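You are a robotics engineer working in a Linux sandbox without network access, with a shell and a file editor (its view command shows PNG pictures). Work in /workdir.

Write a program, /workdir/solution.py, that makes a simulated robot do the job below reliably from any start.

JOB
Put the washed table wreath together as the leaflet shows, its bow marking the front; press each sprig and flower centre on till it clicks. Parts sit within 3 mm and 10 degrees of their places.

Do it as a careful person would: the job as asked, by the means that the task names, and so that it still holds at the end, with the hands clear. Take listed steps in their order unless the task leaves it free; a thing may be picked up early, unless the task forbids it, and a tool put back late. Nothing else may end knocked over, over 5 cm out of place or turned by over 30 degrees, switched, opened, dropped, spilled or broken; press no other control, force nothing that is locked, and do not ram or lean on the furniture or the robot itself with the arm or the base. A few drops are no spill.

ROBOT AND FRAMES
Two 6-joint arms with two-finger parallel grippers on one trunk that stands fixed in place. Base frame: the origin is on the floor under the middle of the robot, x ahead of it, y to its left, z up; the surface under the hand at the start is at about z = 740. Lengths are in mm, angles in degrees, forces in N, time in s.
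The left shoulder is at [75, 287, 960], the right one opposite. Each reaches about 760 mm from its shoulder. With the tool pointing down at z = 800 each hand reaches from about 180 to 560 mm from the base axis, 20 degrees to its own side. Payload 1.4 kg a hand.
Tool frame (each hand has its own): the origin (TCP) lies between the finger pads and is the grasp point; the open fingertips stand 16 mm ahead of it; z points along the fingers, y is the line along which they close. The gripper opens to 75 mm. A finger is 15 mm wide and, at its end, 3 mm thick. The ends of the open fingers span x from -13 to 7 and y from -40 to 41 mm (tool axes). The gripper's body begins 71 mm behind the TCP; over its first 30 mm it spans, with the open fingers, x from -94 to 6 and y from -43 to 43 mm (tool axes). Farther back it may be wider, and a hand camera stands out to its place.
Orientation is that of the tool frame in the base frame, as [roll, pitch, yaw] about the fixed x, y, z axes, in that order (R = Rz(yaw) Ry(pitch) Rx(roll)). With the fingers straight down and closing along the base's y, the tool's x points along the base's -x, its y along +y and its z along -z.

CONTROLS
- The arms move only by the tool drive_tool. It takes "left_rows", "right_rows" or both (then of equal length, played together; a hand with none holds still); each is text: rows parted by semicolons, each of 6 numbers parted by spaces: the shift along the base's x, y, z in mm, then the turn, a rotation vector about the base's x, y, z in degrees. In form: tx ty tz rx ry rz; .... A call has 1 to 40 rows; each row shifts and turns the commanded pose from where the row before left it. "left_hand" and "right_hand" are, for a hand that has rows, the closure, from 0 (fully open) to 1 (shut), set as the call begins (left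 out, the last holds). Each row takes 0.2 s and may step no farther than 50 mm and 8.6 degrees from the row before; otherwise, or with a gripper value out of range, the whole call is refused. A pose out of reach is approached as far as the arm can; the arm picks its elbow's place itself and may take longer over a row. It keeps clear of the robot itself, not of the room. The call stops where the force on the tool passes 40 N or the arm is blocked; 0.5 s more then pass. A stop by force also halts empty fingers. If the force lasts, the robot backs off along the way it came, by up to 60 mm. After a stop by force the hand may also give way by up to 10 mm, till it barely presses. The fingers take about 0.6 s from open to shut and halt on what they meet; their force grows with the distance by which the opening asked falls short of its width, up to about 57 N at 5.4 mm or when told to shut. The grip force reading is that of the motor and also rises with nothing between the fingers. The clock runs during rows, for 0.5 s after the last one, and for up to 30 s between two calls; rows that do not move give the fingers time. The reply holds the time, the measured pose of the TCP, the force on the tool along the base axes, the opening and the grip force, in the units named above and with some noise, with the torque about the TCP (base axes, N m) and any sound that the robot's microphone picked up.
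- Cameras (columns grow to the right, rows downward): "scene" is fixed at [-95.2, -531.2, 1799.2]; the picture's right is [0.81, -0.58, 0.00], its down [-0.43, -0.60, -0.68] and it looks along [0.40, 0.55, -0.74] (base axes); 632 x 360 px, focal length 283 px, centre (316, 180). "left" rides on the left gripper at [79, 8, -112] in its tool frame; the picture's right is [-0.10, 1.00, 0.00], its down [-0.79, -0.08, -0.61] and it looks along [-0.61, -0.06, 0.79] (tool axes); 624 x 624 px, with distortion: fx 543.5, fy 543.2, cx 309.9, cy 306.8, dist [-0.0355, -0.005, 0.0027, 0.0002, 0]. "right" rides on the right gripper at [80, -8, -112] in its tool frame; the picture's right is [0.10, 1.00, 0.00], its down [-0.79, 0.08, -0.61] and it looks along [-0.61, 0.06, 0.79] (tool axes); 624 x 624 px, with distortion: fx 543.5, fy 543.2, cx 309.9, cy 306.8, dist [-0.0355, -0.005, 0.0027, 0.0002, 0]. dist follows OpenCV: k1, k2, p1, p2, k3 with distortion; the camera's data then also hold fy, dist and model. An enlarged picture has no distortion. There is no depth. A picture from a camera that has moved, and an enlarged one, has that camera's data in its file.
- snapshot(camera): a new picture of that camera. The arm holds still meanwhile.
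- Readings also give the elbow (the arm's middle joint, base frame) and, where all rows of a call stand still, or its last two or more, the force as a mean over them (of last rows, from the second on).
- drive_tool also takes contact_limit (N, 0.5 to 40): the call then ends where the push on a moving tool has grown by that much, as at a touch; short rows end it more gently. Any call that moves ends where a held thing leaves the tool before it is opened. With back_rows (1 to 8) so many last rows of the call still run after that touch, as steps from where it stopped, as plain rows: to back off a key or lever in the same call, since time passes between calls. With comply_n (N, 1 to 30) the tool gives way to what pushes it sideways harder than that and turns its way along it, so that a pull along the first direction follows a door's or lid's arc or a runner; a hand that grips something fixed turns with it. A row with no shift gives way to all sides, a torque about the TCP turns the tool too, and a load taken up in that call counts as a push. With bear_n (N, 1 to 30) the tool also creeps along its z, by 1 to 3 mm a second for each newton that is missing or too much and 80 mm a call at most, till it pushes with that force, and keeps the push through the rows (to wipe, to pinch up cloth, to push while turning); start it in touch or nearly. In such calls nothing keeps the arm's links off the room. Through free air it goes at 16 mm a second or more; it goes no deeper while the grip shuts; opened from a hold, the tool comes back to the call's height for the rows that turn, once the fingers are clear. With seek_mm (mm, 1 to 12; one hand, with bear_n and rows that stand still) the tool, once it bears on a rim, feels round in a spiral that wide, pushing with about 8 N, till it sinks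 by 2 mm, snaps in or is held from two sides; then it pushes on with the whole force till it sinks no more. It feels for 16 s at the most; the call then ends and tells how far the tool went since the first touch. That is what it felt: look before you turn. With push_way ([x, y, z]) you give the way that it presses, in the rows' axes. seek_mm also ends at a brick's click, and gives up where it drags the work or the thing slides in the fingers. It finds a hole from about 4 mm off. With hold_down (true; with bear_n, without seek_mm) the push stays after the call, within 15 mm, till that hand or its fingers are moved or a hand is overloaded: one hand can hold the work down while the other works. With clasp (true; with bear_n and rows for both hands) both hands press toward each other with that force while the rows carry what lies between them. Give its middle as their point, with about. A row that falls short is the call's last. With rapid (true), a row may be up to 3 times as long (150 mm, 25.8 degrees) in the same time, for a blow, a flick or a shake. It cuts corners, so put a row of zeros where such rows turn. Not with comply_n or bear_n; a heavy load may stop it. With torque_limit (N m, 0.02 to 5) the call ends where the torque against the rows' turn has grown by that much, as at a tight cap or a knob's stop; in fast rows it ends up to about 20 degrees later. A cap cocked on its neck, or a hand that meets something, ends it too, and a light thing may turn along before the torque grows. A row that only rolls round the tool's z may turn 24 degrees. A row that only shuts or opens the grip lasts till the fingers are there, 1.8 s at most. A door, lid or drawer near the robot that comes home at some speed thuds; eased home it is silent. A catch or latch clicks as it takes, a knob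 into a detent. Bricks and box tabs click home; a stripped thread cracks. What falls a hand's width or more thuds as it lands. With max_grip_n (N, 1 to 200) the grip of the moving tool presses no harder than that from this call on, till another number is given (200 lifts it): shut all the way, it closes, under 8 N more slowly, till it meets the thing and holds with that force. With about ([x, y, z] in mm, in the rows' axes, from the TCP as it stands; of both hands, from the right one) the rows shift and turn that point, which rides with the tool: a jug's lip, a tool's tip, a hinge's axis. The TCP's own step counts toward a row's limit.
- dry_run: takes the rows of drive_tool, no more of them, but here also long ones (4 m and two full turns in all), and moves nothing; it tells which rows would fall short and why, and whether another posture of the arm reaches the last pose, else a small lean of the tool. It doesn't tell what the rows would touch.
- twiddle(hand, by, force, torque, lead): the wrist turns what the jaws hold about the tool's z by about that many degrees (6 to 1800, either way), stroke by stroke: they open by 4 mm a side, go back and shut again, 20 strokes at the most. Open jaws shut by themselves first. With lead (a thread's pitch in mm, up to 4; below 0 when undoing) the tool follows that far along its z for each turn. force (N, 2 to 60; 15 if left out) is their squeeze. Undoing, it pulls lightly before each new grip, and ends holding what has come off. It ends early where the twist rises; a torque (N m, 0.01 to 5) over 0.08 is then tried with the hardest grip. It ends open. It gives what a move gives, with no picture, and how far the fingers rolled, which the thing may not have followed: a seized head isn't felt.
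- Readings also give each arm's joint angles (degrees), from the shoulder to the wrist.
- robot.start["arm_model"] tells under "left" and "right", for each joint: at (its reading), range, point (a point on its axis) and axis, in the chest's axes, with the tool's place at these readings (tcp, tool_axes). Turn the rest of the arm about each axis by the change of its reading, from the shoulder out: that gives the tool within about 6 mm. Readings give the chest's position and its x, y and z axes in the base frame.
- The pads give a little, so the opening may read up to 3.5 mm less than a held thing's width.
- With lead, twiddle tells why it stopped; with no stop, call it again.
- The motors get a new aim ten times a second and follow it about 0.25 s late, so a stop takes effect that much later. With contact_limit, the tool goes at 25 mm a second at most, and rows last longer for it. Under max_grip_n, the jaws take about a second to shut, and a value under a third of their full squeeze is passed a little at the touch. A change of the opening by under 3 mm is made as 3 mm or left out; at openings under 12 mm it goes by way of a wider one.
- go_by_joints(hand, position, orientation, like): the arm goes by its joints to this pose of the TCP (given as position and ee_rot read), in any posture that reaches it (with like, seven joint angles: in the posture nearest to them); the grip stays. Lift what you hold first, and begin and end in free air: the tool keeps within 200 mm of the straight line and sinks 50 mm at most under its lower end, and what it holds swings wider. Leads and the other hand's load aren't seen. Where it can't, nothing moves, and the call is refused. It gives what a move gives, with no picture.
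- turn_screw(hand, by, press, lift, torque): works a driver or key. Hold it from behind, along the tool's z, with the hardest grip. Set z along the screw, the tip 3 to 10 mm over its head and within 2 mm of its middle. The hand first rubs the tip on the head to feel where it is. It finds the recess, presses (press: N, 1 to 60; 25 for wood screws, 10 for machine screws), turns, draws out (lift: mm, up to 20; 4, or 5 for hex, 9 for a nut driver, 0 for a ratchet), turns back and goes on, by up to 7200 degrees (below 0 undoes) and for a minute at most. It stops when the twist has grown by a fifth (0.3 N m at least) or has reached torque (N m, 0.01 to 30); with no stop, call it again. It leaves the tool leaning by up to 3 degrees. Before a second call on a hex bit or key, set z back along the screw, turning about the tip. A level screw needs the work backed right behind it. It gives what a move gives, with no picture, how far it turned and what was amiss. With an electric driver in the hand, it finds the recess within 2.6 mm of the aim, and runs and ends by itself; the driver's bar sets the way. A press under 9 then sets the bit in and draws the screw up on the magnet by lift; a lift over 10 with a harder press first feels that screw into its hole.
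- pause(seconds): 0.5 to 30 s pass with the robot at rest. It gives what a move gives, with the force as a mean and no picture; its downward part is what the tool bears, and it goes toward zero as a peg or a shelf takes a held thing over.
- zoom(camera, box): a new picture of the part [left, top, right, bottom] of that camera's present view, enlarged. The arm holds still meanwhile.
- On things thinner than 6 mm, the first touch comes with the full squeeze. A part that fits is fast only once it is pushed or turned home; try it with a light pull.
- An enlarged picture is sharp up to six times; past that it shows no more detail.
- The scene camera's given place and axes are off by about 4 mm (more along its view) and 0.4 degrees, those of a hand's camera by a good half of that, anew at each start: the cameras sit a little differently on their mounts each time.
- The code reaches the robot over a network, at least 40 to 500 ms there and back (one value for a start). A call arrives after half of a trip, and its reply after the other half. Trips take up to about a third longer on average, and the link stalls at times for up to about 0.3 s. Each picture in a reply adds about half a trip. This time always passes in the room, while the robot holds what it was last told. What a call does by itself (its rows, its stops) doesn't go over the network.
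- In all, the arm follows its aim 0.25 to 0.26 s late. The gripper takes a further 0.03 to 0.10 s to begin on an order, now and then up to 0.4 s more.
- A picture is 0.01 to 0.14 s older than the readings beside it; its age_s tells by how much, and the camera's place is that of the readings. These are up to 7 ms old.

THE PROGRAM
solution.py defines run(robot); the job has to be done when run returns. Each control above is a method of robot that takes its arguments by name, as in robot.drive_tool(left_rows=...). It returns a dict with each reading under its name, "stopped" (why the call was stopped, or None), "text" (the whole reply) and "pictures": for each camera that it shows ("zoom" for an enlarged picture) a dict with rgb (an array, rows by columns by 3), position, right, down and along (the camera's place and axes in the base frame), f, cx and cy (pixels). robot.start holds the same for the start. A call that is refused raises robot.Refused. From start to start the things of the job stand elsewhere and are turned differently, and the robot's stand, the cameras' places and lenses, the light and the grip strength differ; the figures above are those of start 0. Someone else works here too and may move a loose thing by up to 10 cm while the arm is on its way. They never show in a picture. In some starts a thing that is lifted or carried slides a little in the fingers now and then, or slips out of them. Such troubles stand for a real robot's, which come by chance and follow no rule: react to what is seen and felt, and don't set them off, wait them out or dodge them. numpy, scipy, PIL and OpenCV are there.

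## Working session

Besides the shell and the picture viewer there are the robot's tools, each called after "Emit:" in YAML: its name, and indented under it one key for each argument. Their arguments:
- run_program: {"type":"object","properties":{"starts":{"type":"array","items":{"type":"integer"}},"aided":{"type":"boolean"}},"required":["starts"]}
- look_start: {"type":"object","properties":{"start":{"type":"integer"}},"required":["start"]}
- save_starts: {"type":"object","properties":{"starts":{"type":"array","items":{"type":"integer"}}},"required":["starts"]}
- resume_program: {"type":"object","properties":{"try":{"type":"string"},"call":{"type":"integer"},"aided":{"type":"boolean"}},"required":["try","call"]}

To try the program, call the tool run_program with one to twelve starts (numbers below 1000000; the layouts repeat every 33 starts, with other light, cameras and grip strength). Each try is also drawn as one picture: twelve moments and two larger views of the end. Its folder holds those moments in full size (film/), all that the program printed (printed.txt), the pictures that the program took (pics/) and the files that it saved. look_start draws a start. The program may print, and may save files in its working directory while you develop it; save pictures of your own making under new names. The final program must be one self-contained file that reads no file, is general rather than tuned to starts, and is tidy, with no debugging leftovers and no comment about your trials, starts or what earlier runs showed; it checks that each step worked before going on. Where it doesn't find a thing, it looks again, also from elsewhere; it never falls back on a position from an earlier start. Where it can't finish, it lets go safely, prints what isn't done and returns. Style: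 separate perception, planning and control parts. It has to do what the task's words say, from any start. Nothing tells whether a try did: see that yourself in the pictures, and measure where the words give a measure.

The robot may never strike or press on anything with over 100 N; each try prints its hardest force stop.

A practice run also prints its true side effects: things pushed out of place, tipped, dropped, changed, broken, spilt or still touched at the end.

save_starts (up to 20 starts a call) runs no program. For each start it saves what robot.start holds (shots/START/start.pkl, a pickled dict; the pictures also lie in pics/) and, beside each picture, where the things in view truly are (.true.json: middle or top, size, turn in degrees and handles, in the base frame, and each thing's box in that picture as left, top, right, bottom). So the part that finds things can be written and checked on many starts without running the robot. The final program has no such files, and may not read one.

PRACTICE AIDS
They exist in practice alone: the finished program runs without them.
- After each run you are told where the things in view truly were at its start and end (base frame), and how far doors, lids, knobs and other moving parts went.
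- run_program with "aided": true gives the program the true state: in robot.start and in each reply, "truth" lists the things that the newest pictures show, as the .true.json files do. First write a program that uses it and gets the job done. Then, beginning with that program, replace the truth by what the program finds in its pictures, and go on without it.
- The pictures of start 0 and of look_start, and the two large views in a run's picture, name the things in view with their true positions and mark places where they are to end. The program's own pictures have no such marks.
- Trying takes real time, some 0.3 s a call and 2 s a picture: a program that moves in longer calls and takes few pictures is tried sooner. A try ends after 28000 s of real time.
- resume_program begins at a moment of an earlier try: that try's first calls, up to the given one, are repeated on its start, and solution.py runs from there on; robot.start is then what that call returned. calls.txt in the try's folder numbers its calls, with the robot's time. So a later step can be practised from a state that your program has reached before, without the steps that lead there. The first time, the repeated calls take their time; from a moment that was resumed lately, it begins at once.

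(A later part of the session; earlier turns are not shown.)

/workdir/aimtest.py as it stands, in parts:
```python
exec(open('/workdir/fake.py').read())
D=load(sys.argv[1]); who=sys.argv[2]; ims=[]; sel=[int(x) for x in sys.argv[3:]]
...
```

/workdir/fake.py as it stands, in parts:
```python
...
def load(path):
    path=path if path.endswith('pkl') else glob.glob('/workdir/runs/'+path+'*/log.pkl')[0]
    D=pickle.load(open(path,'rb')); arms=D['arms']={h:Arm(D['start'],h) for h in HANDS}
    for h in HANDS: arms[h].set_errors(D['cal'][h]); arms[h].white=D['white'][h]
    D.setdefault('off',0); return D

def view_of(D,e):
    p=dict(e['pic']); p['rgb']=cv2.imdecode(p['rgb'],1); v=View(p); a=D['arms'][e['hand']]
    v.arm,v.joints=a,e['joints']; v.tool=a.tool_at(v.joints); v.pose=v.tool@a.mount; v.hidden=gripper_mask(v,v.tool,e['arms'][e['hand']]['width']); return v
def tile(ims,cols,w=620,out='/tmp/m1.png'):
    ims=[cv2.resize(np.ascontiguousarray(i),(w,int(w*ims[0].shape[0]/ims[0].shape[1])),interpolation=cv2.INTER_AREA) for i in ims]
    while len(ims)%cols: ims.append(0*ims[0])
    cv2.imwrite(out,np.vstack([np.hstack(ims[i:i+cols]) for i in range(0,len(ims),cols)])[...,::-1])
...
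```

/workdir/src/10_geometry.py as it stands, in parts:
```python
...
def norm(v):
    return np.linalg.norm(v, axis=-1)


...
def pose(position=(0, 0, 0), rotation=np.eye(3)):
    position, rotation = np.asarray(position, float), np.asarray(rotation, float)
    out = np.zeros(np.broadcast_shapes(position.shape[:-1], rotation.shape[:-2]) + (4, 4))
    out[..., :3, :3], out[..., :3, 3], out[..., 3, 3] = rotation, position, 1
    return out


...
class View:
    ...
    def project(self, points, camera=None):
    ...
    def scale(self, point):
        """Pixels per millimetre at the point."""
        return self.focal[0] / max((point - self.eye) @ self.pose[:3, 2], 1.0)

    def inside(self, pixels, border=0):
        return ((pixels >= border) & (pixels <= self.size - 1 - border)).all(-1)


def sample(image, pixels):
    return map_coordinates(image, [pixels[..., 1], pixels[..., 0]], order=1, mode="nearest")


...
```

View /workdir/runs/022_start52/film.png

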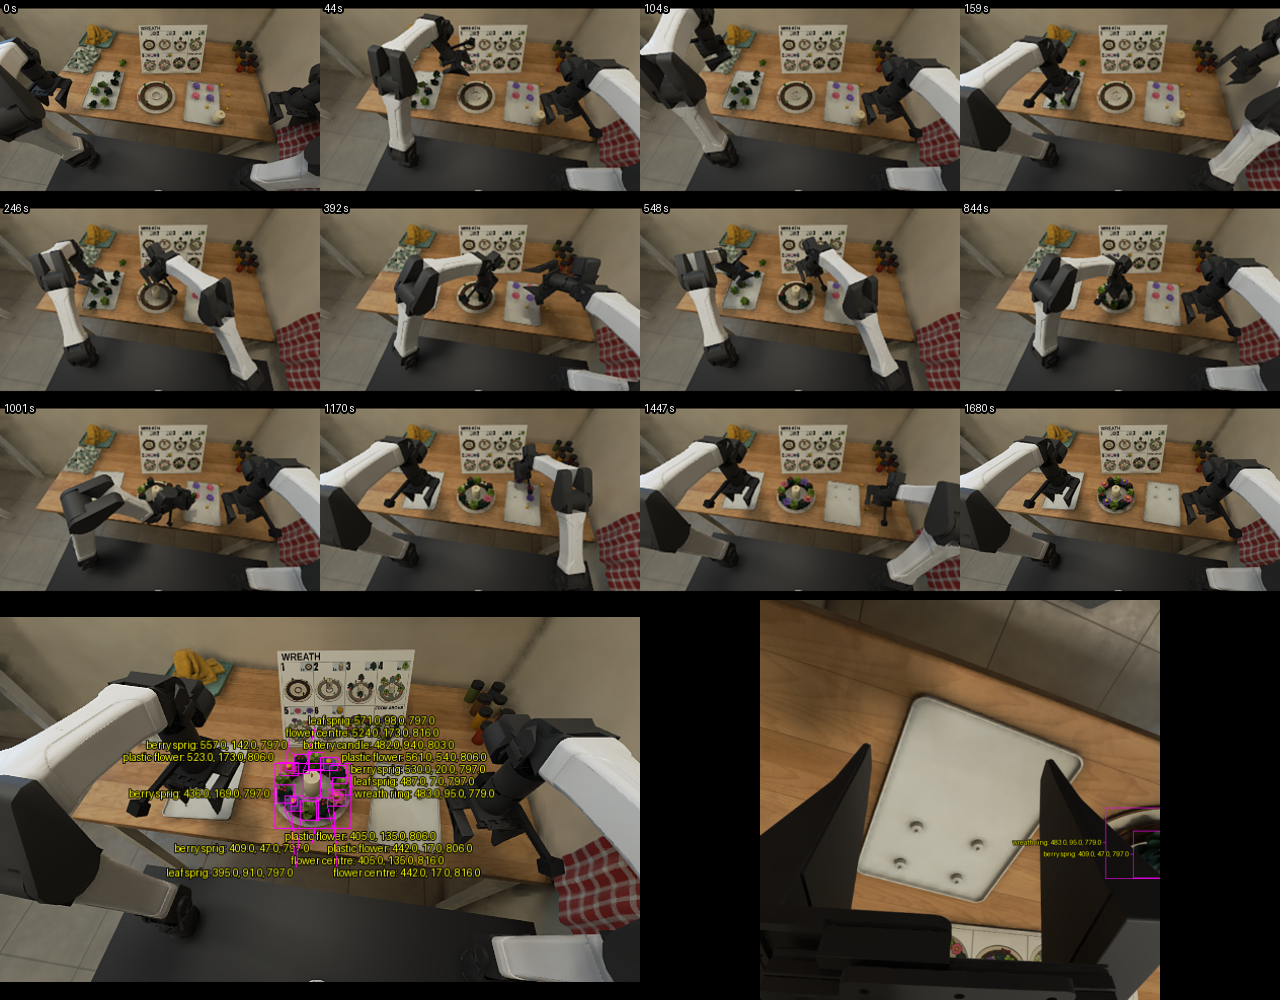

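```bash
cd /workdir && cat src/20_model.py
```

```text
# ======================================================================================
# MODEL: the things of the job, the arms, and what is known of the table
# ======================================================================================

TABLE_Z = 740.0
TRAY_Z, RIM_TOP = 744.0, 752.0
TRAY_HALF = np.array([150.0, 105.0])
TRAY_PEGS = {"left": np.stack(grid((-108, -36, 36, 108), (-43, 43), [756]), 1), "right": np.stack(grid((31, 109), (-45, 45), [760]), 1)}

# The ring's frame lies on the floor under its middle, with x toward the bow.
PLATE_RADIUS, PLATE_TOP = 121.0, 750.0
PEG_CIRCLE = 88.0
RING_RADIUS, RING_TOP = 104.0, 767.0
PEG_TOP, PEG_RADIUS = 779.0, 2.4
STEM_RADIUS, FLANGE_Z, FLANGE_RADIUS, STEM_TOP = 3.4, 803.0, 8.0, 818.0
FLOWER_HUB, HOLDER_TOP = 809.0, 762.0
BOW = np.stack(grid((104, 108, 112), np.arange(-16, 17, 2), (758, 762, 766)), 1)

# What the leaflet shows on the twelve pegs, anticlockwise from the bow as seen from above.
LEAFLET = ("berry", "purple", "leaf", "berry", "pink", "leaf") * 2
PEGS = PEG_CIRCLE * heading(15.0 + 30.0 * np.arange(12))
STEMS = (1, 4, 7, 10)

NAMES = {"candle": "candle", "berry": "berry sprig", "leaf": "leaf sprig", "pink": "pink flower", "purple": "purple flower", "centre": "flower centre"}
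FAMILY = {"candle": "candle", "berry": "sprig", "leaf": "sprig", "pink": "flower", "purple": "flower", "centre": "centre"}

# The firm body of each part, as cylinders (bottom, top, radius) on its axis.
SHAPES = {"candle": ((0, 90, 25), (90, 107, 4)), "sprig": ((0, 14, 6.5), (14, 61, 16)),
          "flower": ((0, 8, 24),), "centre": ((0, 16, 9),)}
CROWN = hoops((15, 9), (20, 23), (37, 19), (60, 10), count=16)

# The robot's own bench, mast and shoulders, and how far out it can take things from the table.
SHOULDER, REACH = (75.0, 287.0), 715.0
HOME = {"left": pose([270, 300, 985], tool_down(-10)), "right": pose([270, -270, 985], tool_down(15))}
STAND = [box_solid(pose(), (-150, 175), (-450, 450), (800, 890)), box_solid(pose(), (-110, 60), (-60, 60), (890, 1700)),
         cylinder_solid(pose(), 60, 300, 890, 1005, 66), cylinder_solid(pose(), 60, -300, 890, 1005, 66)]


def room_solids(middle, surveyed):
    """Keep-outs: the wall at the counter's right end with what hangs there, and the leaflet till it has been seen."""
    frame = pose(middle)
    found = [box_solid(frame, (-900, 600), (-900, -610), (740, 1400)), box_solid(frame, (-900, -130), (-900, -545), (820, 1200))]
    return found if surveyed else found + [box_solid(frame, (215, 600), (-260, 200), (740, 1040))]


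def peg_cylinders(index):
    """One peg as rows of x, y, bottom, top, radius."""
    x, y, _ = PEGS[index]
    if index not in STEMS:
        return [(x, y, RING_TOP, PEG_TOP, PEG_RADIUS)]
    return [(x, y, RING_TOP, FLANGE_Z - 0.2, STEM_RADIUS), (x, y, FLANGE_Z - 0.2, FLANGE_Z, FLANGE_RADIUS),
            (x, y, FLANGE_Z, STEM_TOP, PEG_RADIUS)]


def cylinder_points(cylinder, count=16):
    x, y, low, high, radius = cylinder
    rim = radius * heading(np.arange(count) * 360.0 / count) + [x, y, 0]
    return np.vstack([rim + low * Z, rim + high * Z])


@dataclass(eq=False)
class Part:
    """A loose or fitted part; its frame lies in the middle of its underside, with z along its axis."""
    kind: str
    frame: np.ndarray
    views: list = field(default_factory=list)

    @property
    def family(self):
        return FAMILY[self.kind]

    @property
    def shape(self):
        return SHAPES[self.family]

    @property
    def length(self):
        return self.shape[-1][1]

    @property
    def radius(self):
        return max(radius for _, _, radius in self.shape)

    @property
    def axis(self):
        return self.frame[:3, 2]

    @property
    def middle(self):
        return apply(self.frame, self.length / 2 * Z)

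    @property
    def upright(self):
        return self.axis[2] > 0.7

    def fills(self, opening, widest=np.inf):
        """Whether fingers that have shut to this opening have the part's body between them."""
        return 2 * self.radius - 7 < opening < widest + 2.8

    def solids(self, wider=0.0):
        return [cylinder_solid(self.frame, 0, 0, low, high, radius + wider) for low, high, radius in self.shape]

    def outline(self):
        """Point sets whose hulls cover what shows of the part."""
        pieces = [cylinder_points((0, 0) + piece, 12) for piece in self.shape]
        return [apply(self.frame, points) for points in ([pieces[0], CROWN] if self.family == "sprig" else pieces)]

    def hull(self):
        """Points on the part's rims and walls, in its own frame."""
        return np.vstack([cylinder_points((0, 0, low + inset, high - inset, radius), 12) for low, high, radius in self.shape
                          for inset in np.arange(0, (high - low) / 2 - 3, 14)])


@dataclass(eq=False)
class Seat:
    """A part's place on the ring: where its underside belongs, and how far it slides on to get there."""
    kind: str
    spot: np.ndarray
    depth: float
    clicks: bool
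    filled: bool = False
    clicked: bool = False

    @property
    def done(self):
        return self.filled and self.clicked == self.clicks

    def frame(self, ring):
        return ring @ pose(self.spot)


def leaflet_steps():
    """The seats, step by step in the leaflet's order."""
    def sprigs(kind):
        return [Seat(kind, PEGS[i] + RING_TOP * Z, PEG_TOP - RING_TOP, True) for i in range(12) if LEAFLET[i] == kind]
    return [[Seat("candle", PLATE_TOP * Z, HOLDER_TOP - PLATE_TOP, False)], sprigs("berry"), sprigs("leaf"),
            [Seat(LEAFLET[i], PEGS[i] + FLANGE_Z * Z, STEM_TOP - FLANGE_Z, False) for i in STEMS],
            [Seat("centre", PEGS[i] + FLOWER_HUB * Z, STEM_TOP - FLOWER_HUB, True) for i in STEMS]]


def finger_corners(width, side):
    """Corner points (tool frame) of the thin front and of the thick root of one finger."""
    def slab(z, x_low, thickness):
        return [(x, side * (width / 2 + y), z) for x in (x_low, 6.5) for y in (0, thickness)]
    waist = slab(-18, -39, 8)
    return np.array(slab(16, -6.5, 3) + waist, float), np.array(waist + slab(-50, -86, 28) + slab(-72, -86, 28), float)


@lru_cache(maxsize=None)
def gripper_balls(hand, width):
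    """The gripper with its camera as balls in the tool frame: centres and radii."""
    balls = []
    for z, x_low, radius, count in ((14.5, -8, 1.5, 4), (11, -12, 1.7, 5), (7, -16, 2, 5), (2, -21, 2.3, 5), (-4, -27, 2.7, 6),
                                    (-10, -33, 3.2, 6), (-17, -41, 4.2, 6), (-25, -50, 6, 6), (-35, -64, 9, 5),
                                    (-47, -84, 13, 5), (-60, -88, 14, 5)):
        balls += [(x, side * (width / 2 + radius), z, radius) for x in np.linspace(x_low + radius, 7.5 - radius, count) for side in (-1, 1)]
    balls += [(x, y, -85, 15) for x in (-80, -56, -32, -9) for y in (-30, 0, 30)]
    balls += [(-44, 0, z, 37) for z in (-118, -148, -178)]
    aside = 8 if hand == "left" else -8
    balls += [(x, aside * x / 85, -123, 7) for x in range(0, 70, 11)] + [(85, aside, -122, 20)]
    return np.array(balls, float)[:, :3], np.array(balls, float)[:, 3]


class Arm:
    """What is known of one arm. Joint angles are given as the motors read them, less the play in the gears."""

    STIFFNESS = np.array([80.0, 80, 80, 10, 10, 10])

    def __init__(self, start, hand):
        self.hand = hand
        self.kinematics = Kinematics(start, hand)
        self.stated_mount = inverse(self.kinematics.start_tool) @ View(start["pictures"][hand]).stated
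        self.set_errors(np.zeros(17))
        self.play = np.zeros(6)
        self.white = np.full(3, 180.0)
        self.held, self.hold, self.in_hand = None, None, None
        self.take_in(start)

    def set_errors(self, values):
        """Six joint zeros, the camera's seat on the gripper, and the shoulder's shift and lean."""
        base = pose(self.kinematics.base)
        self.errors, self.offsets = values, values[:6]
        self.mount = nudged(self.stated_mount, values[6:12])
        self.seat = nudged(base, np.r_[values[12:], 0]) @ inverse(base)

    def take_in(self, reply):
        rotation = Rotation.from_euler("xyz", reply[self.hand + "_ee_rot"], degrees=True).as_matrix()
        self.joints = self.kinematics.inverse(pose(reply[self.hand + "_position"], rotation)) - self.play
        self.width = reply[self.hand + "_width"]
        self.force = np.array(reply[self.hand + "_force"])
        if self.held:
            self.held.frame = self.tool @ self.in_hand

    def grasp(self, part, hold):
        """The fingers have shut on the part: they centre it between them, and leave it be in their plane."""
        meant = inverse(hold.tools(0.0))
        aside = apply(inverse(self.tool), part.middle) - apply(meant, part.length / 2 * Z)
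        self.held, self.hold, part.views = part, hold, []
        self.place_in_hand(shifted(meant, aside * [1, 0, 1]))

    def place_in_hand(self, in_hand):
        self.in_hand, self.held.frame = in_hand, self.tool @ in_hand

    def release(self):
        part, self.held = self.held, None
        return part

    def bend(self, joints):
        """What the joints' zeros and the links' weight add to the readings."""
        angles = np.radians(joints - Kinematics.STRAIGHT)
        pitch, none = angles[..., 1:4].sum(-1), 0 * angles[..., 0]
        return self.offsets + np.stack([none, 0.37 * np.sin(angles[..., 1]), none, 0.86 * np.cos(pitch),
                                        -0.69 * np.sin(pitch) * np.sin(angles[..., 4]), none], -1)

    def tool_at(self, joints):
        return self.seat @ self.kinematics.forward(joints + self.bend(joints))

    def solve(self, tool):
        joints = self.kinematics.inverse(inverse(self.seat) @ tool)
        return joints - self.bend(joints - self.bend(joints))

    def margin(self, joints):
        return self.kinematics.margin(joints)

    def yielding(self, joints, point):
        """The joints are springs (N m per radian): by how many degrees each has to be commanded
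        past the posture for each newton with which the point is to push straight down."""
        jacobian = self.kinematics.jacobian(joints)
        rise = np.degrees(jacobian[2]) + np.cross(jacobian[3:].T, point - self.tool_at(joints)[:3, 3])[:, 2]
        return -np.degrees(rise / 1000 / self.STIFFNESS)

    @property
    def home(self):
        return self.solve(HOME[self.hand])

    @property
    def tool(self):
        return self.tool_at(self.joints)

    def link_balls(self, joints):
        """The forearm and the wrist as balls."""
        tool, points = self.kinematics.chain(joints + self.offsets)
        tool, points = self.seat @ tool, apply(self.seat, points)
        elbow, pitch, swing = points[..., 1:2, :], points[..., 2:3, :], points[..., 3:4, :]
        outer = np.cross(tool[..., None, :3, 2], unit(np.cross(pitch - elbow, pitch - points[..., :1, :])))
        forearm = elbow + (pitch - elbow) * np.linspace(0, 1, 6)[:, None]
        return np.concatenate([forearm, swing, swing + 45 * unit(outer), swing - 45 * unit(outer)], -2), np.full(9, 46.0)

    def balls(self, joints, width, loaded=False):
        """The arm and its gripper as balls; if loaded, with what it holds and the room that this takes if it slides down."""
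        tool, (centres, radii), links = self.tool_at(joints), gripper_balls(self.hand, round(width)), self.link_balls(joints)
        groups = [(apply(tool, centres), radii), links]
        if loaded and self.held:
            load = apply(tool @ self.in_hand, self.held.hull())
            groups += [(load - share * self.held.length * Z, np.zeros(load.shape[-2])) for share in (0, 0.28)]
        return np.concatenate([centres for centres, _ in groups], -2), np.concatenate([radii for _, radii in groups])

    def own_gap(self, joints):
        """How far the camera and the gripper stay from the arm's own upper arm."""
        tool, points = self.kinematics.chain(joints)
        upper = points[..., :1, :] + (points[..., 1:2, :] - points[..., :1, :]) * np.linspace(0, 0.8, 6)[:, None]
        return ball_gap(apply(tool, [(85, 0, -122), (-44, 0, -100), (0, 0, 0)]), np.array([24.0, 60, 30]), upper, np.full(6, 42.0))

    def solids(self, joints=None, width=None):
        """The arm as an obstacle, with what it holds."""
        joints = self.joints if joints is None else joints
        tool, side = self.tool_at(joints), (width or self.width) / 2
        found = [box_solid(tool, (-42, 10), (-side - 12, side + 12), (-20, 19)), box_solid(tool, (-96, 10), (-side - 32, side + 32), (-72, -20)),
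                 box_solid(tool, (-96, 10), (-48, 48), (-200, -72)), box_solid(tool, (0, 108), (-30, 30), (-145, -99))]
        found += [cylinder_solid(pose(centre), 0, 0, -radius, radius, radius) for centre, radius in zip(*self.link_balls(joints))]
        return found + (Part(self.held.kind, tool @ self.in_hand).solids() if self.held else [])


class World:
    """What is known of the table: the ring, the trays, the loose parts and the fitted ones."""

    def __init__(self):
        self.ring = None
        self.middle = None
        self.room, self.clutter = [], []
        self.trays, self.tray_pegs = [], []
        self.loose = []
        self.bare = np.zeros((0, 3))
        self.steps = leaflet_steps()
        self.surveyed = False

    @property
    def fitted(self):
        return [Part(seat.kind, seat.frame(self.ring)) for step in self.steps for seat in step if seat.filled]

    def bare_pegs(self):
        """What still shows of the pegs, as cylinders in the ring's frame."""
        tops = [seat.spot + SHAPES[FAMILY[seat.kind]][0][1] * Z for step in self.steps for seat in step if seat.filled]
        found = []
        for x, y, low, high, radius in (cylinder for index in range(12) for cylinder in peg_cylinders(index)):
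            low = max([low] + [top[2] for top in tops if np.hypot(top[0] - x, top[1] - y) < 1])
            found += [(x, y, low, high, radius)] if high > low else []
        return found

    def wanted(self):
        """How many parts of each kind are still to be fitted."""
        return Counter(seat.kind for step in self.steps for seat in step if not seat.filled)

    @property
    def complete(self):
        """Whether all the parts that are still wanted have been found."""
        return Counter(part.kind for part in self.loose) == self.wanted()

    def floor(self, point):
        """The height of what a part rests on at this spot."""
        inside = [(np.abs(apply(inverse(tray), point)[:2]) < TRAY_HALF).all() for tray in self.trays]
        return TRAY_Z if any(inside) else TABLE_Z

    def part_solids(self, without=None):
        return [solid for part in self.loose if part is not without for solid in part.solids()]

    def fixtures(self):
        """The ring with what is on it, and the trays' rims and pegs."""
        found = [solid for part in self.fitted for solid in part.solids()]
        if self.ring is not None:
            found += [cylinder_solid(self.ring, 0, 0, TABLE_Z, PLATE_TOP, PLATE_RADIUS), cylinder_solid(self.ring, 0, 0, TABLE_Z, RING_TOP, RING_RADIUS)]
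            found += [cylinder_solid(self.ring, *c) for index in range(12) for c in peg_cylinders(index)]
        x, y = TRAY_HALF
        found += [box_solid(tray, xs, ys, (TABLE_Z, RIM_TOP)) for tray in self.trays for xs, ys in
                  (((-x, 6 - x), (-y, y)), ((x - 6, x), (-y, y)), ((-x, x), (-y, 6 - y)), ((-x, x), (y - 6, y)))]
        return found + [cylinder_solid(pose(), x, y, TRAY_Z, top, PEG_RADIUS) for x, y, top in self.tray_pegs]

    def floors(self):
        """The table's top and the trays' bottoms. Till the table has been seen, anything may stand on it."""
        table = box_solid(pose(), (0, 2000), (-2000, 2000), (0, TABLE_Z if self.surveyed else 858))
        return [table] + [Solid(shifted(tray, TABLE_Z * Z), np.r_[TRAY_HALF, TRAY_Z - TABLE_Z]) for tray in self.trays]

    def groups(self, without=None):
        """All solids, as the floors, the fixtures, the loose parts and the surroundings."""
        return [self.floors(), self.fixtures(), self.part_solids(without), STAND + self.room + self.clutter]

    def solids(self):
        return sum(self.groups(), [])
```

```bash
cd /workdir && ls; ls shots | head -50 | tr '\n' ' '; python3 - <<'E'
import pickle,collections
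D=pickle.load(open('runs/022_start52/log.pkl','rb'))
c=collections.Counter(t['name'] for v in D['views'] for t in (v['truth'] or []))
print(c)
for v in D['views']:
    for t in v['truth'] or []:
        if 'leaflet' in t['name']: print(t); raise SystemExit
E
cat fake.py | head -70
```

```text
aimstat.py
aimtest.py
body.py
dev.py
fake.py
mk.sh
mont.py
old
pics
runs
shots
show.py
solution.py
src
start0
worlds.pkl
0 1 10 11 2 3 4 5 6 7 8 9 Counter({'plastic flower': 668, 'berry sprig': 668, 'flower centre': 501, 'leaf sprig': 501, 'wreath ring': 167, 'battery candle': 167})
"""Offline helpers."""
import pickle,glob,time,sys
for f in sorted(glob.glob('/workdir/src/*.py')): exec(compile(open(f).read(),f,'exec'))
np.set_printoptions(precision=1,suppress=True,linewidth=200)
def load(path):
    path=path if path.endswith('pkl') else glob.glob('/workdir/runs/'+path+'*/log.pkl')[0]
    D=pickle.load(open(path,'rb')); arms=D['arms']={h:Arm(D['start'],h) for h in HANDS}
    for h in HANDS: arms[h].set_errors(D['cal'][h]); arms[h].white=D['white'][h]
    D.setdefault('off',0); return D

def view_of(D,e):
    p=dict(e['pic']); p['rgb']=cv2.imdecode(p['rgb'],1); v=View(p); a=D['arms'][e['hand']]
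    v.arm,v.joints=a,e['joints']; v.tool=a.tool_at(v.joints); v.pose=v.tool@a.mount; v.hidden=gripper_mask(v,v.tool,e['arms'][e['hand']]['width']); return v
def tile(ims,cols,w=620,out='/tmp/m1.png'):
    ims=[cv2.resize(np.ascontiguousarray(i),(w,int(w*ims[0].shape[0]/ims[0].shape[1])),interpolation=cv2.INTER_AREA) for i in ims]
    while len(ims)%cols: ims.append(0*ims[0])
    cv2.imwrite(out,np.vstack([np.hstack(ims[i:i+cols]) for i in range(0,len(ims),cols)])[...,::-1])
PAL=np.array([(0,0,0),(70,70,90),(150,100,50),(200,200,200),(255,240,170),(255,160,0),(255,255,0),(255,120,180),(130,60,255),(255,0,0),(0,255,255),(120,220,0),(0,90,50)],np.uint8)
def mosaic(views,level,xr,yr):
    import warnings; warnings.simplefilter('ignore'); st=[]
    for v in views:
        cells,px,flat=top_down(v,level,xr,yr,1.0)
        ok=v.inside(px)&(sample(v.hidden,px)==0); f=flat/v.arm.white*200; f[~ok]=np.nan; st.append(f)
    return np.clip(np.nan_to_num(np.nanmedian(st,0)),0,255).astype(np.uint8)
def draw_part(im,proj,p,col=(255,0,255)):
    for pts in p.outline(): cv2.polylines(im,[np.round(cv2.convexHull(proj(pts).astype(np.float32))*16).astype(np.int32)],True,col,1,cv2.LINE_AA,4)
def world_of(s):
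    w=pickle.load(open('/workdir/worlds.pkl','rb'))[s]; W=World(); W.ring=w['ring']; W.trays=w['trays']; W.tray_pegs=w['pegs']; W.bare=w['bare']; W.surveyed=True
    W.middle=W.ring[:3,3]; W.room=[Solid(pose((a+b)/2),(b-a)/2) for a,b in w['room']]; W.loose=[Part(k,f) for k,f in w['loose']]
    arms=[Arm(w['start'],h) for h in HANDS]
    for a in arms: a.set_errors(w['cal'][a.hand]); a.joints=a.solve(HOME[a.hand])
    return W,arms
def state_of(D,e):
    """World and arms as they were at this view."""
    W=World(); W.ring=e['ring']; W.loose=[Part(k,f) for k,f in e['loose']]; W.surveyed=True
    for st,fl in zip(W.steps,e['filled']):
        for s,f in zip(st,fl): s.filled=f
    holder=None
    for h,a in D['arms'].items():
        r=e['arms'][h]; a.joints,a.width,a.held=r['joints'],r['width'],None
        if r['held']: a.held=Part(r['held'],None); a.hold=Hold(*r['hold']); a.place_in_hand(r['in_hand']); holder=a
    return W,holder
def groups(D,who):
    out=[]; last=None
    for e in D['views']:
        if e['who']==who:
            if last is None or last['who']!=who or e['n']-last['n']>4 or (who=='take_aim' and e['arms'][e['hand']]['held']): out.append([])
            out[-1].append(e)
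        last=e
    return out
def true_of(D,es,p):
    T=[t for e in es for t in (e['truth'] or []) if 'size' in t]
    return min(T,key=lambda t:norm(t['centre']-p)) if T else None
def crop(v,c,mm,size=400):
    """crop round a point; gives the image and a projector"""
    h=mm*v.scale(c)/2; m=v.project(c); k=size/(2*h)
    im=cv2.warpAffine(v.rgb,np.array([[k,0,-k*(m[0]-h)],[0,k,-k*(m[1]-h)]]),(size,size),flags=cv2.INTER_CUBIC)
    return np.clip(255*(im/255.)**0.7,0,255).astype(np.uint8),lambda p:(v.project(p)-m+h)*k
def dots(im,px,col,r=1):
    for p in px: cv2.circle(im,tuple(np.round(p*8).astype(int).tolist()),r*8,col,-1,cv2.LINE_AA,3)
def world_at(D,n):
    """World (with trays and clutter of the last survey) and arms after call n."""
    e=[e for e in D['views'] if e['n']<=n][-1]; W,_=state_of(D,e)
    sv=[]
    for x in D['views']:
        if x['n']<=n and x['who']=='survey': sv=(sv if sv and x['n']-sv[-1]['n']<6 else [])+[x]
    first=[x for x in D['views'] if x['who']=='survey'][0]; W.middle=first['ring'][:3,3]; x,y,_=W.middle
    S,_=state_of(D,[q for q in D['views'] if q['n']>sv[-1]['n']][0] if D['views'][-1]['n']>sv[-1]['n'] else sv[-1]); S.ring=sv[-1]['ring']
    views=[[view_of(D,q) for q in sv if q['hand']==h] for h in HANDS]; sides=((y+130,y+580),(y-580,y-130))
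    trays={h:find_tray(Evidence(o),((x-200,x+400),s)) for h,o,s in zip(HANDS,views,sides)}
```

```bash
cd /workdir && cat > /tmp/lf.py <<'E'
exec(open('/workdir/fake.py').read())
ims=[]
for s in (12,13,14,69,48,49,50,51,52,53,54,55):
    D=load(f'022_start{s}'); r=[e for e in D['views'] if e['who']=='survey'][0]['ring'][:3,3]
    P=np.array([[r[0]+dx,r[1]+dy,z] for dy in (-190,-100,0,60) for dx,z in ((250,770),(270,830),(290,890))],float)
    best=None
    for e in D['views']:
        if e['pic']['f']>600: continue
        v=view_of(D,e); px=v.project(P); ok=v.inside(px)&(sample(v.hidden,px)==0)
        n=P.mean(0)-v.pose[:3,3]; sc=ok.mean()*(n[0]/norm(n))*v.scale(P.mean(0))**.5 if (n@v.pose[:3,2])>0 else 0
        if best is None or sc>best[0]: best=(sc,v)
    v=best[1]; ys=np.linspace(170,-230,640); zs=np.linspace(960,750,336); Y,Zz=np.meshgrid(ys,zs)
    G=np.stack([r[0]+245+(Zz-750)*.3,r[1]+Y,Zz],-1); px=v.project(G.reshape(-1,3)).reshape(336,640,2).astype(np.float32)
    im=cv2.remap(v.rgb,px[...,0],px[...,1],cv2.INTER_CUBIC); im=np.clip(im*(230/np.percentile(im,97)),0,255).astype(np.uint8); cv2.putText(im,str(s),(5,20),0,.7,(255,0,0),2); ims.append(im)
tile(ims,3,620)
E
python3 /tmp/lf.py
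```

```text
Traceback (most recent call last):
  File "/tmp/lf.py", line 9, in <module>
    v=view_of(D,e); px=v.project(P); ok=v.inside(px)&(sample(v.hidden,px)==0)
  File "<string>", line 13, in view_of
  File "/workdir/src/20_model.py", line 218, in tool_at
    return self.seat @ self.kinematics.forward(joints + self.bend(joints))
                       ~~~~~~~~~~~~~~~~~~~~~~~^^^^^^^^^^^^^^^^^^^^^^^^^^^^
  File "/workdir/src/10_geometry.py", line 131, in forward
    return self.chain(joints)[0]
           ~~~~~~~~~~^^^^^^^^
  File "/workdir/src/10_geometry.py", line 123, in chain
    links = [plane @ turn(Y, pitch[..., i]) for i in range(3)]
                     ~~~~^^^^^^^^^^^^^^^^^^
  File "/workdir/src/10_geometry.py", line 33, in turn
    x, y, z = unit(axis)
    ^^^^^^^
ValueError: too many values to unpack (expected 3)
```

View /tmp/m1.png

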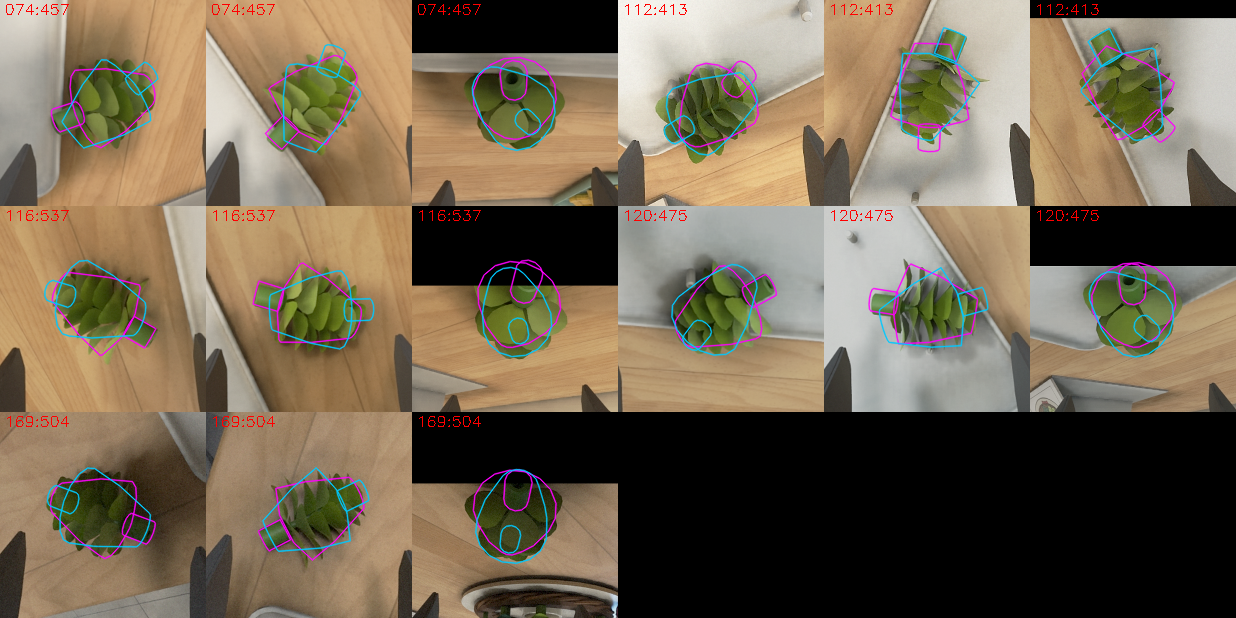

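```bash
cd /workdir && sed -i 's/Y,Zz=/Yy,Zz=/; s/r\[1\]+Y,/r[1]+Yy,/' /tmp/lf.py && python3 /tmp/lf.py
```

```text
(no output)
```

View /tmp/m1.png

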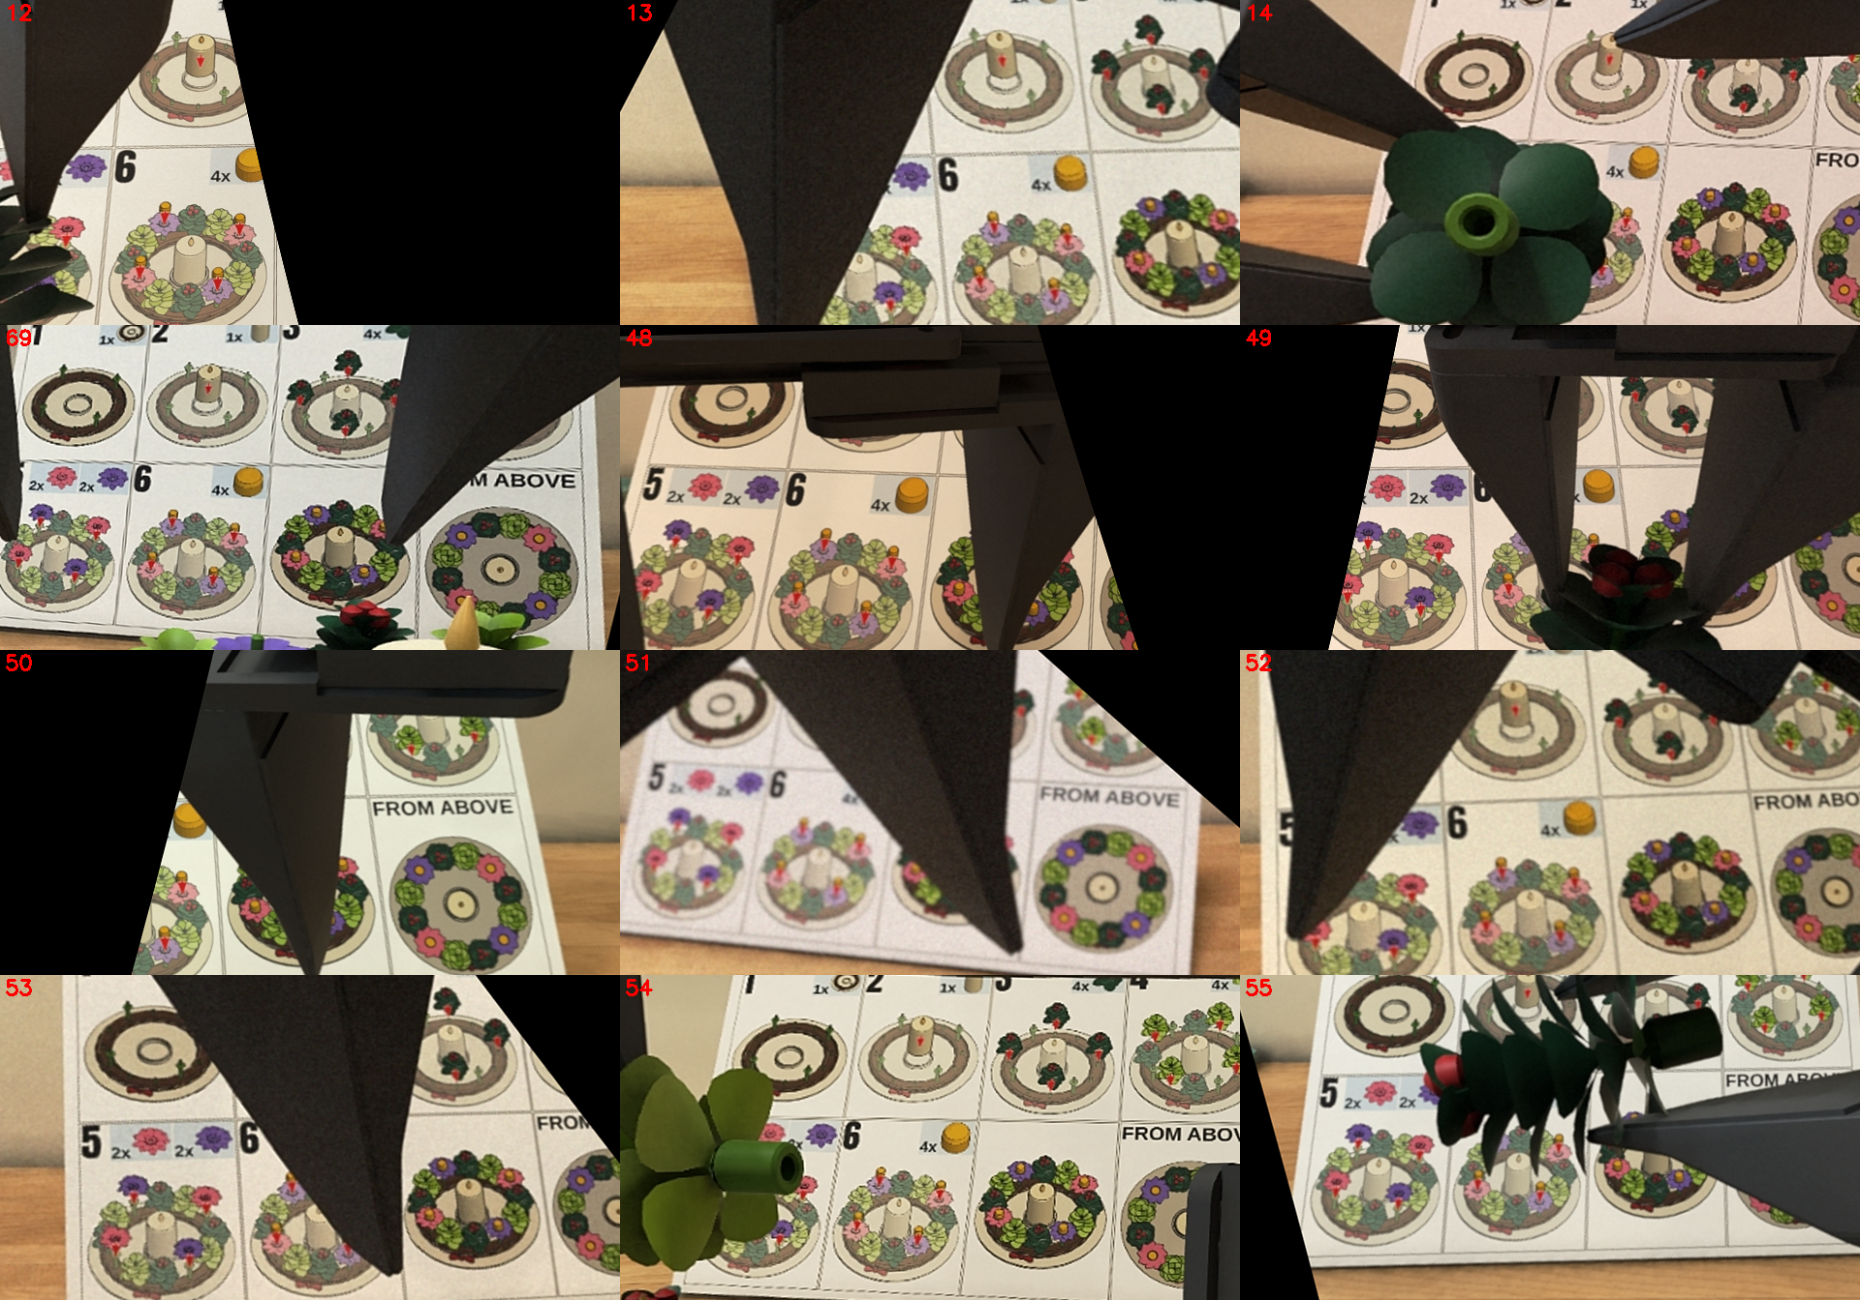

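```bash
cd /workdir && cat > /tmp/pk.py <<'E'
exec(open('/workdir/fake.py').read())
for s,n in ((48,255),(49,643),(53,697),(55,239),(69,447)):
    D=load(f'022_start{s}'); print('==',s)
    errs={k:e for k,h,e in D['errs']}
    for k,name,r in D['calls']:
        if n-5<k<=n and name=='drive_tool':
            h=[hh for kk,hh,e in D['errs'] if kk<=k][-1]
            print(k,h[0],np.array(r[h+'_position']),np.array(r[h+'_force']),r[h+'_width'],errs.get(k,''),r['stopped'] or '')
E
python3 /tmp/pk.py; grep -n -A8 "^ERRAND 246" runs/022_start53/notes.txt | cut -c1-200; sed -n '/press 309/,/press 33[0-9]/p' runs/022_start53/notes.txt | cut -c1-200
```

```text
== 48
252 l [509.9 276.3 818.4] [ 0.8 -0.1  2.2] 74.9 [-0.3  0.3 -0.1 -0.2 -0.6 -0.3] 
254 l [513.8 252.2 822.4] [-0.2  0.7  1.5] 74.9 [-0.2 -0.4  0.5 -0.5 -0.   0.2] 
== 49
639 r [ 390.5 -279.8  833.8] [ 1.6 -0.4 -2.7] 74.8  
640 r [ 379.2 -241.   826.6] [-0.6 -1.8  1.5] 74.8 [ 0.2  0.6  0.7 -1.3  1.   0.6] 
642 r [ 383.3 -270.9  834. ] [ 1.8 -0.3 -2.6] 74.8 [-0.3  0.6 -0.1 -0.4 -0.6 -0. ] 
== 53
693 r [ 265.3 -385.1  986.9] [-0.5  1.  -0.7] 74.9 [ 0.   0.1  0.6 -0.3 -0.5 -0. ] 
694 l [ 329.4 -254.7  874.1] [-2.4  8.4  0.4] 74.9 [ 0.   0.2 -0.   0.5 -0.   0.2] 
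696 l [ 367.9 -299.   840.8] [ 0.4 -1.4  0.9] 74.9 [0.2 0.1 0.  0.9 0.4 0.1] 
== 55
236 l [397.9 290.1 881.9] [-3.2 -2.7 -0.5] 75.0 [-0.3 -0.1  0.2 -0.1 -0.4 -0.1] 
238 l [388.3 251.6 830.6] [-0.2  0.7  2.2] 75.0 [-0.2  0.3 -0.2 -0.1 -0.1 -0.1] 
== 69
444 l [602.8 441.9 818.9] [-3.9 -2.8  0.2] 74.8 [-0.   0.3 -0.5  0.4 -0.1  0. ] 
446 l [622.7 439.6 811. ] [ 7.1  2.2 -1.7] 74.8 [ 0.1 -0.7  0.5 -0.4  0.2  0.2] 
28:ERRAND 246 t570 berry [360.6 418.  758.9] ly l h49p90a8 c4 o41 ['h22p-120a8', 'h49p15a8'] l c3 
29-   look True [-1.4  0.6 -1. ] est-true [-1.9  1.3 -1.1] tilt 90
30-   pick 257 True w 30.4 [1.8 0.  1.2]
31-   inhand 261 0.6 True est-true [-2.4 -1.8 -0.9] tilt 90 -> est-true [-2.4 -1.8 -0.9] tilt 90 [0. 0. 0.] 0.0
32-   handed 267 w 30.4 [ 0.4  0.  -0.3]
33-   inhand 272 0.63 True est-true [-1.4 -2.5  1.5] tilt 97 -> est-true [-1.4 -2.5  1.5] tilt 97 [0. 0. 0.] 0.0
34-   handed 278 w 29.7 [ 2.   0.  -0.8]
35-   inhand 285 0.56 True est-true [-3.   0.9  0.5] tilt 1 -> est-true [-1.5 -0.4  1. ] tilt 1 [-2.2  0.1  0.1] 0.8
36-   aim 285 True (1, 3) (3, 0.59) dseat [-0.1  0.3]
   press 309 False True l p10 c11 [-0.8 0.7 1.2]f4 [-6.7 2.8 -2.7]f16 [-7.1 3.4 -3.6]f22 [-9.4 4.1 -5.8]f26 [-10.9 4.8 -10.1]f29 [1.4 -0.5 3.8]f-2
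   press 323 False True l p10 c11 [-5.0 2.3 1.3]f5 [-11.6 5.0 -2.8]f16 [-12.1 5.1 -3.8]f22 [-14.1 5.8 -6.1]f26 [-15.7 6.2 -9.7]f28 [-1.9 1.1 2.9]f-1
   press 334 True True l p10 c11 [3.8 -1.7 16.8]f2 [2.9 -2.3 6.6]f-1 [4.5 -2.0 1.6]f1 [4.0 -1.9 1.2]f4 [3.5 -0.7 -2.8]f17* [4.3 -2.2 1.4]f-1
```

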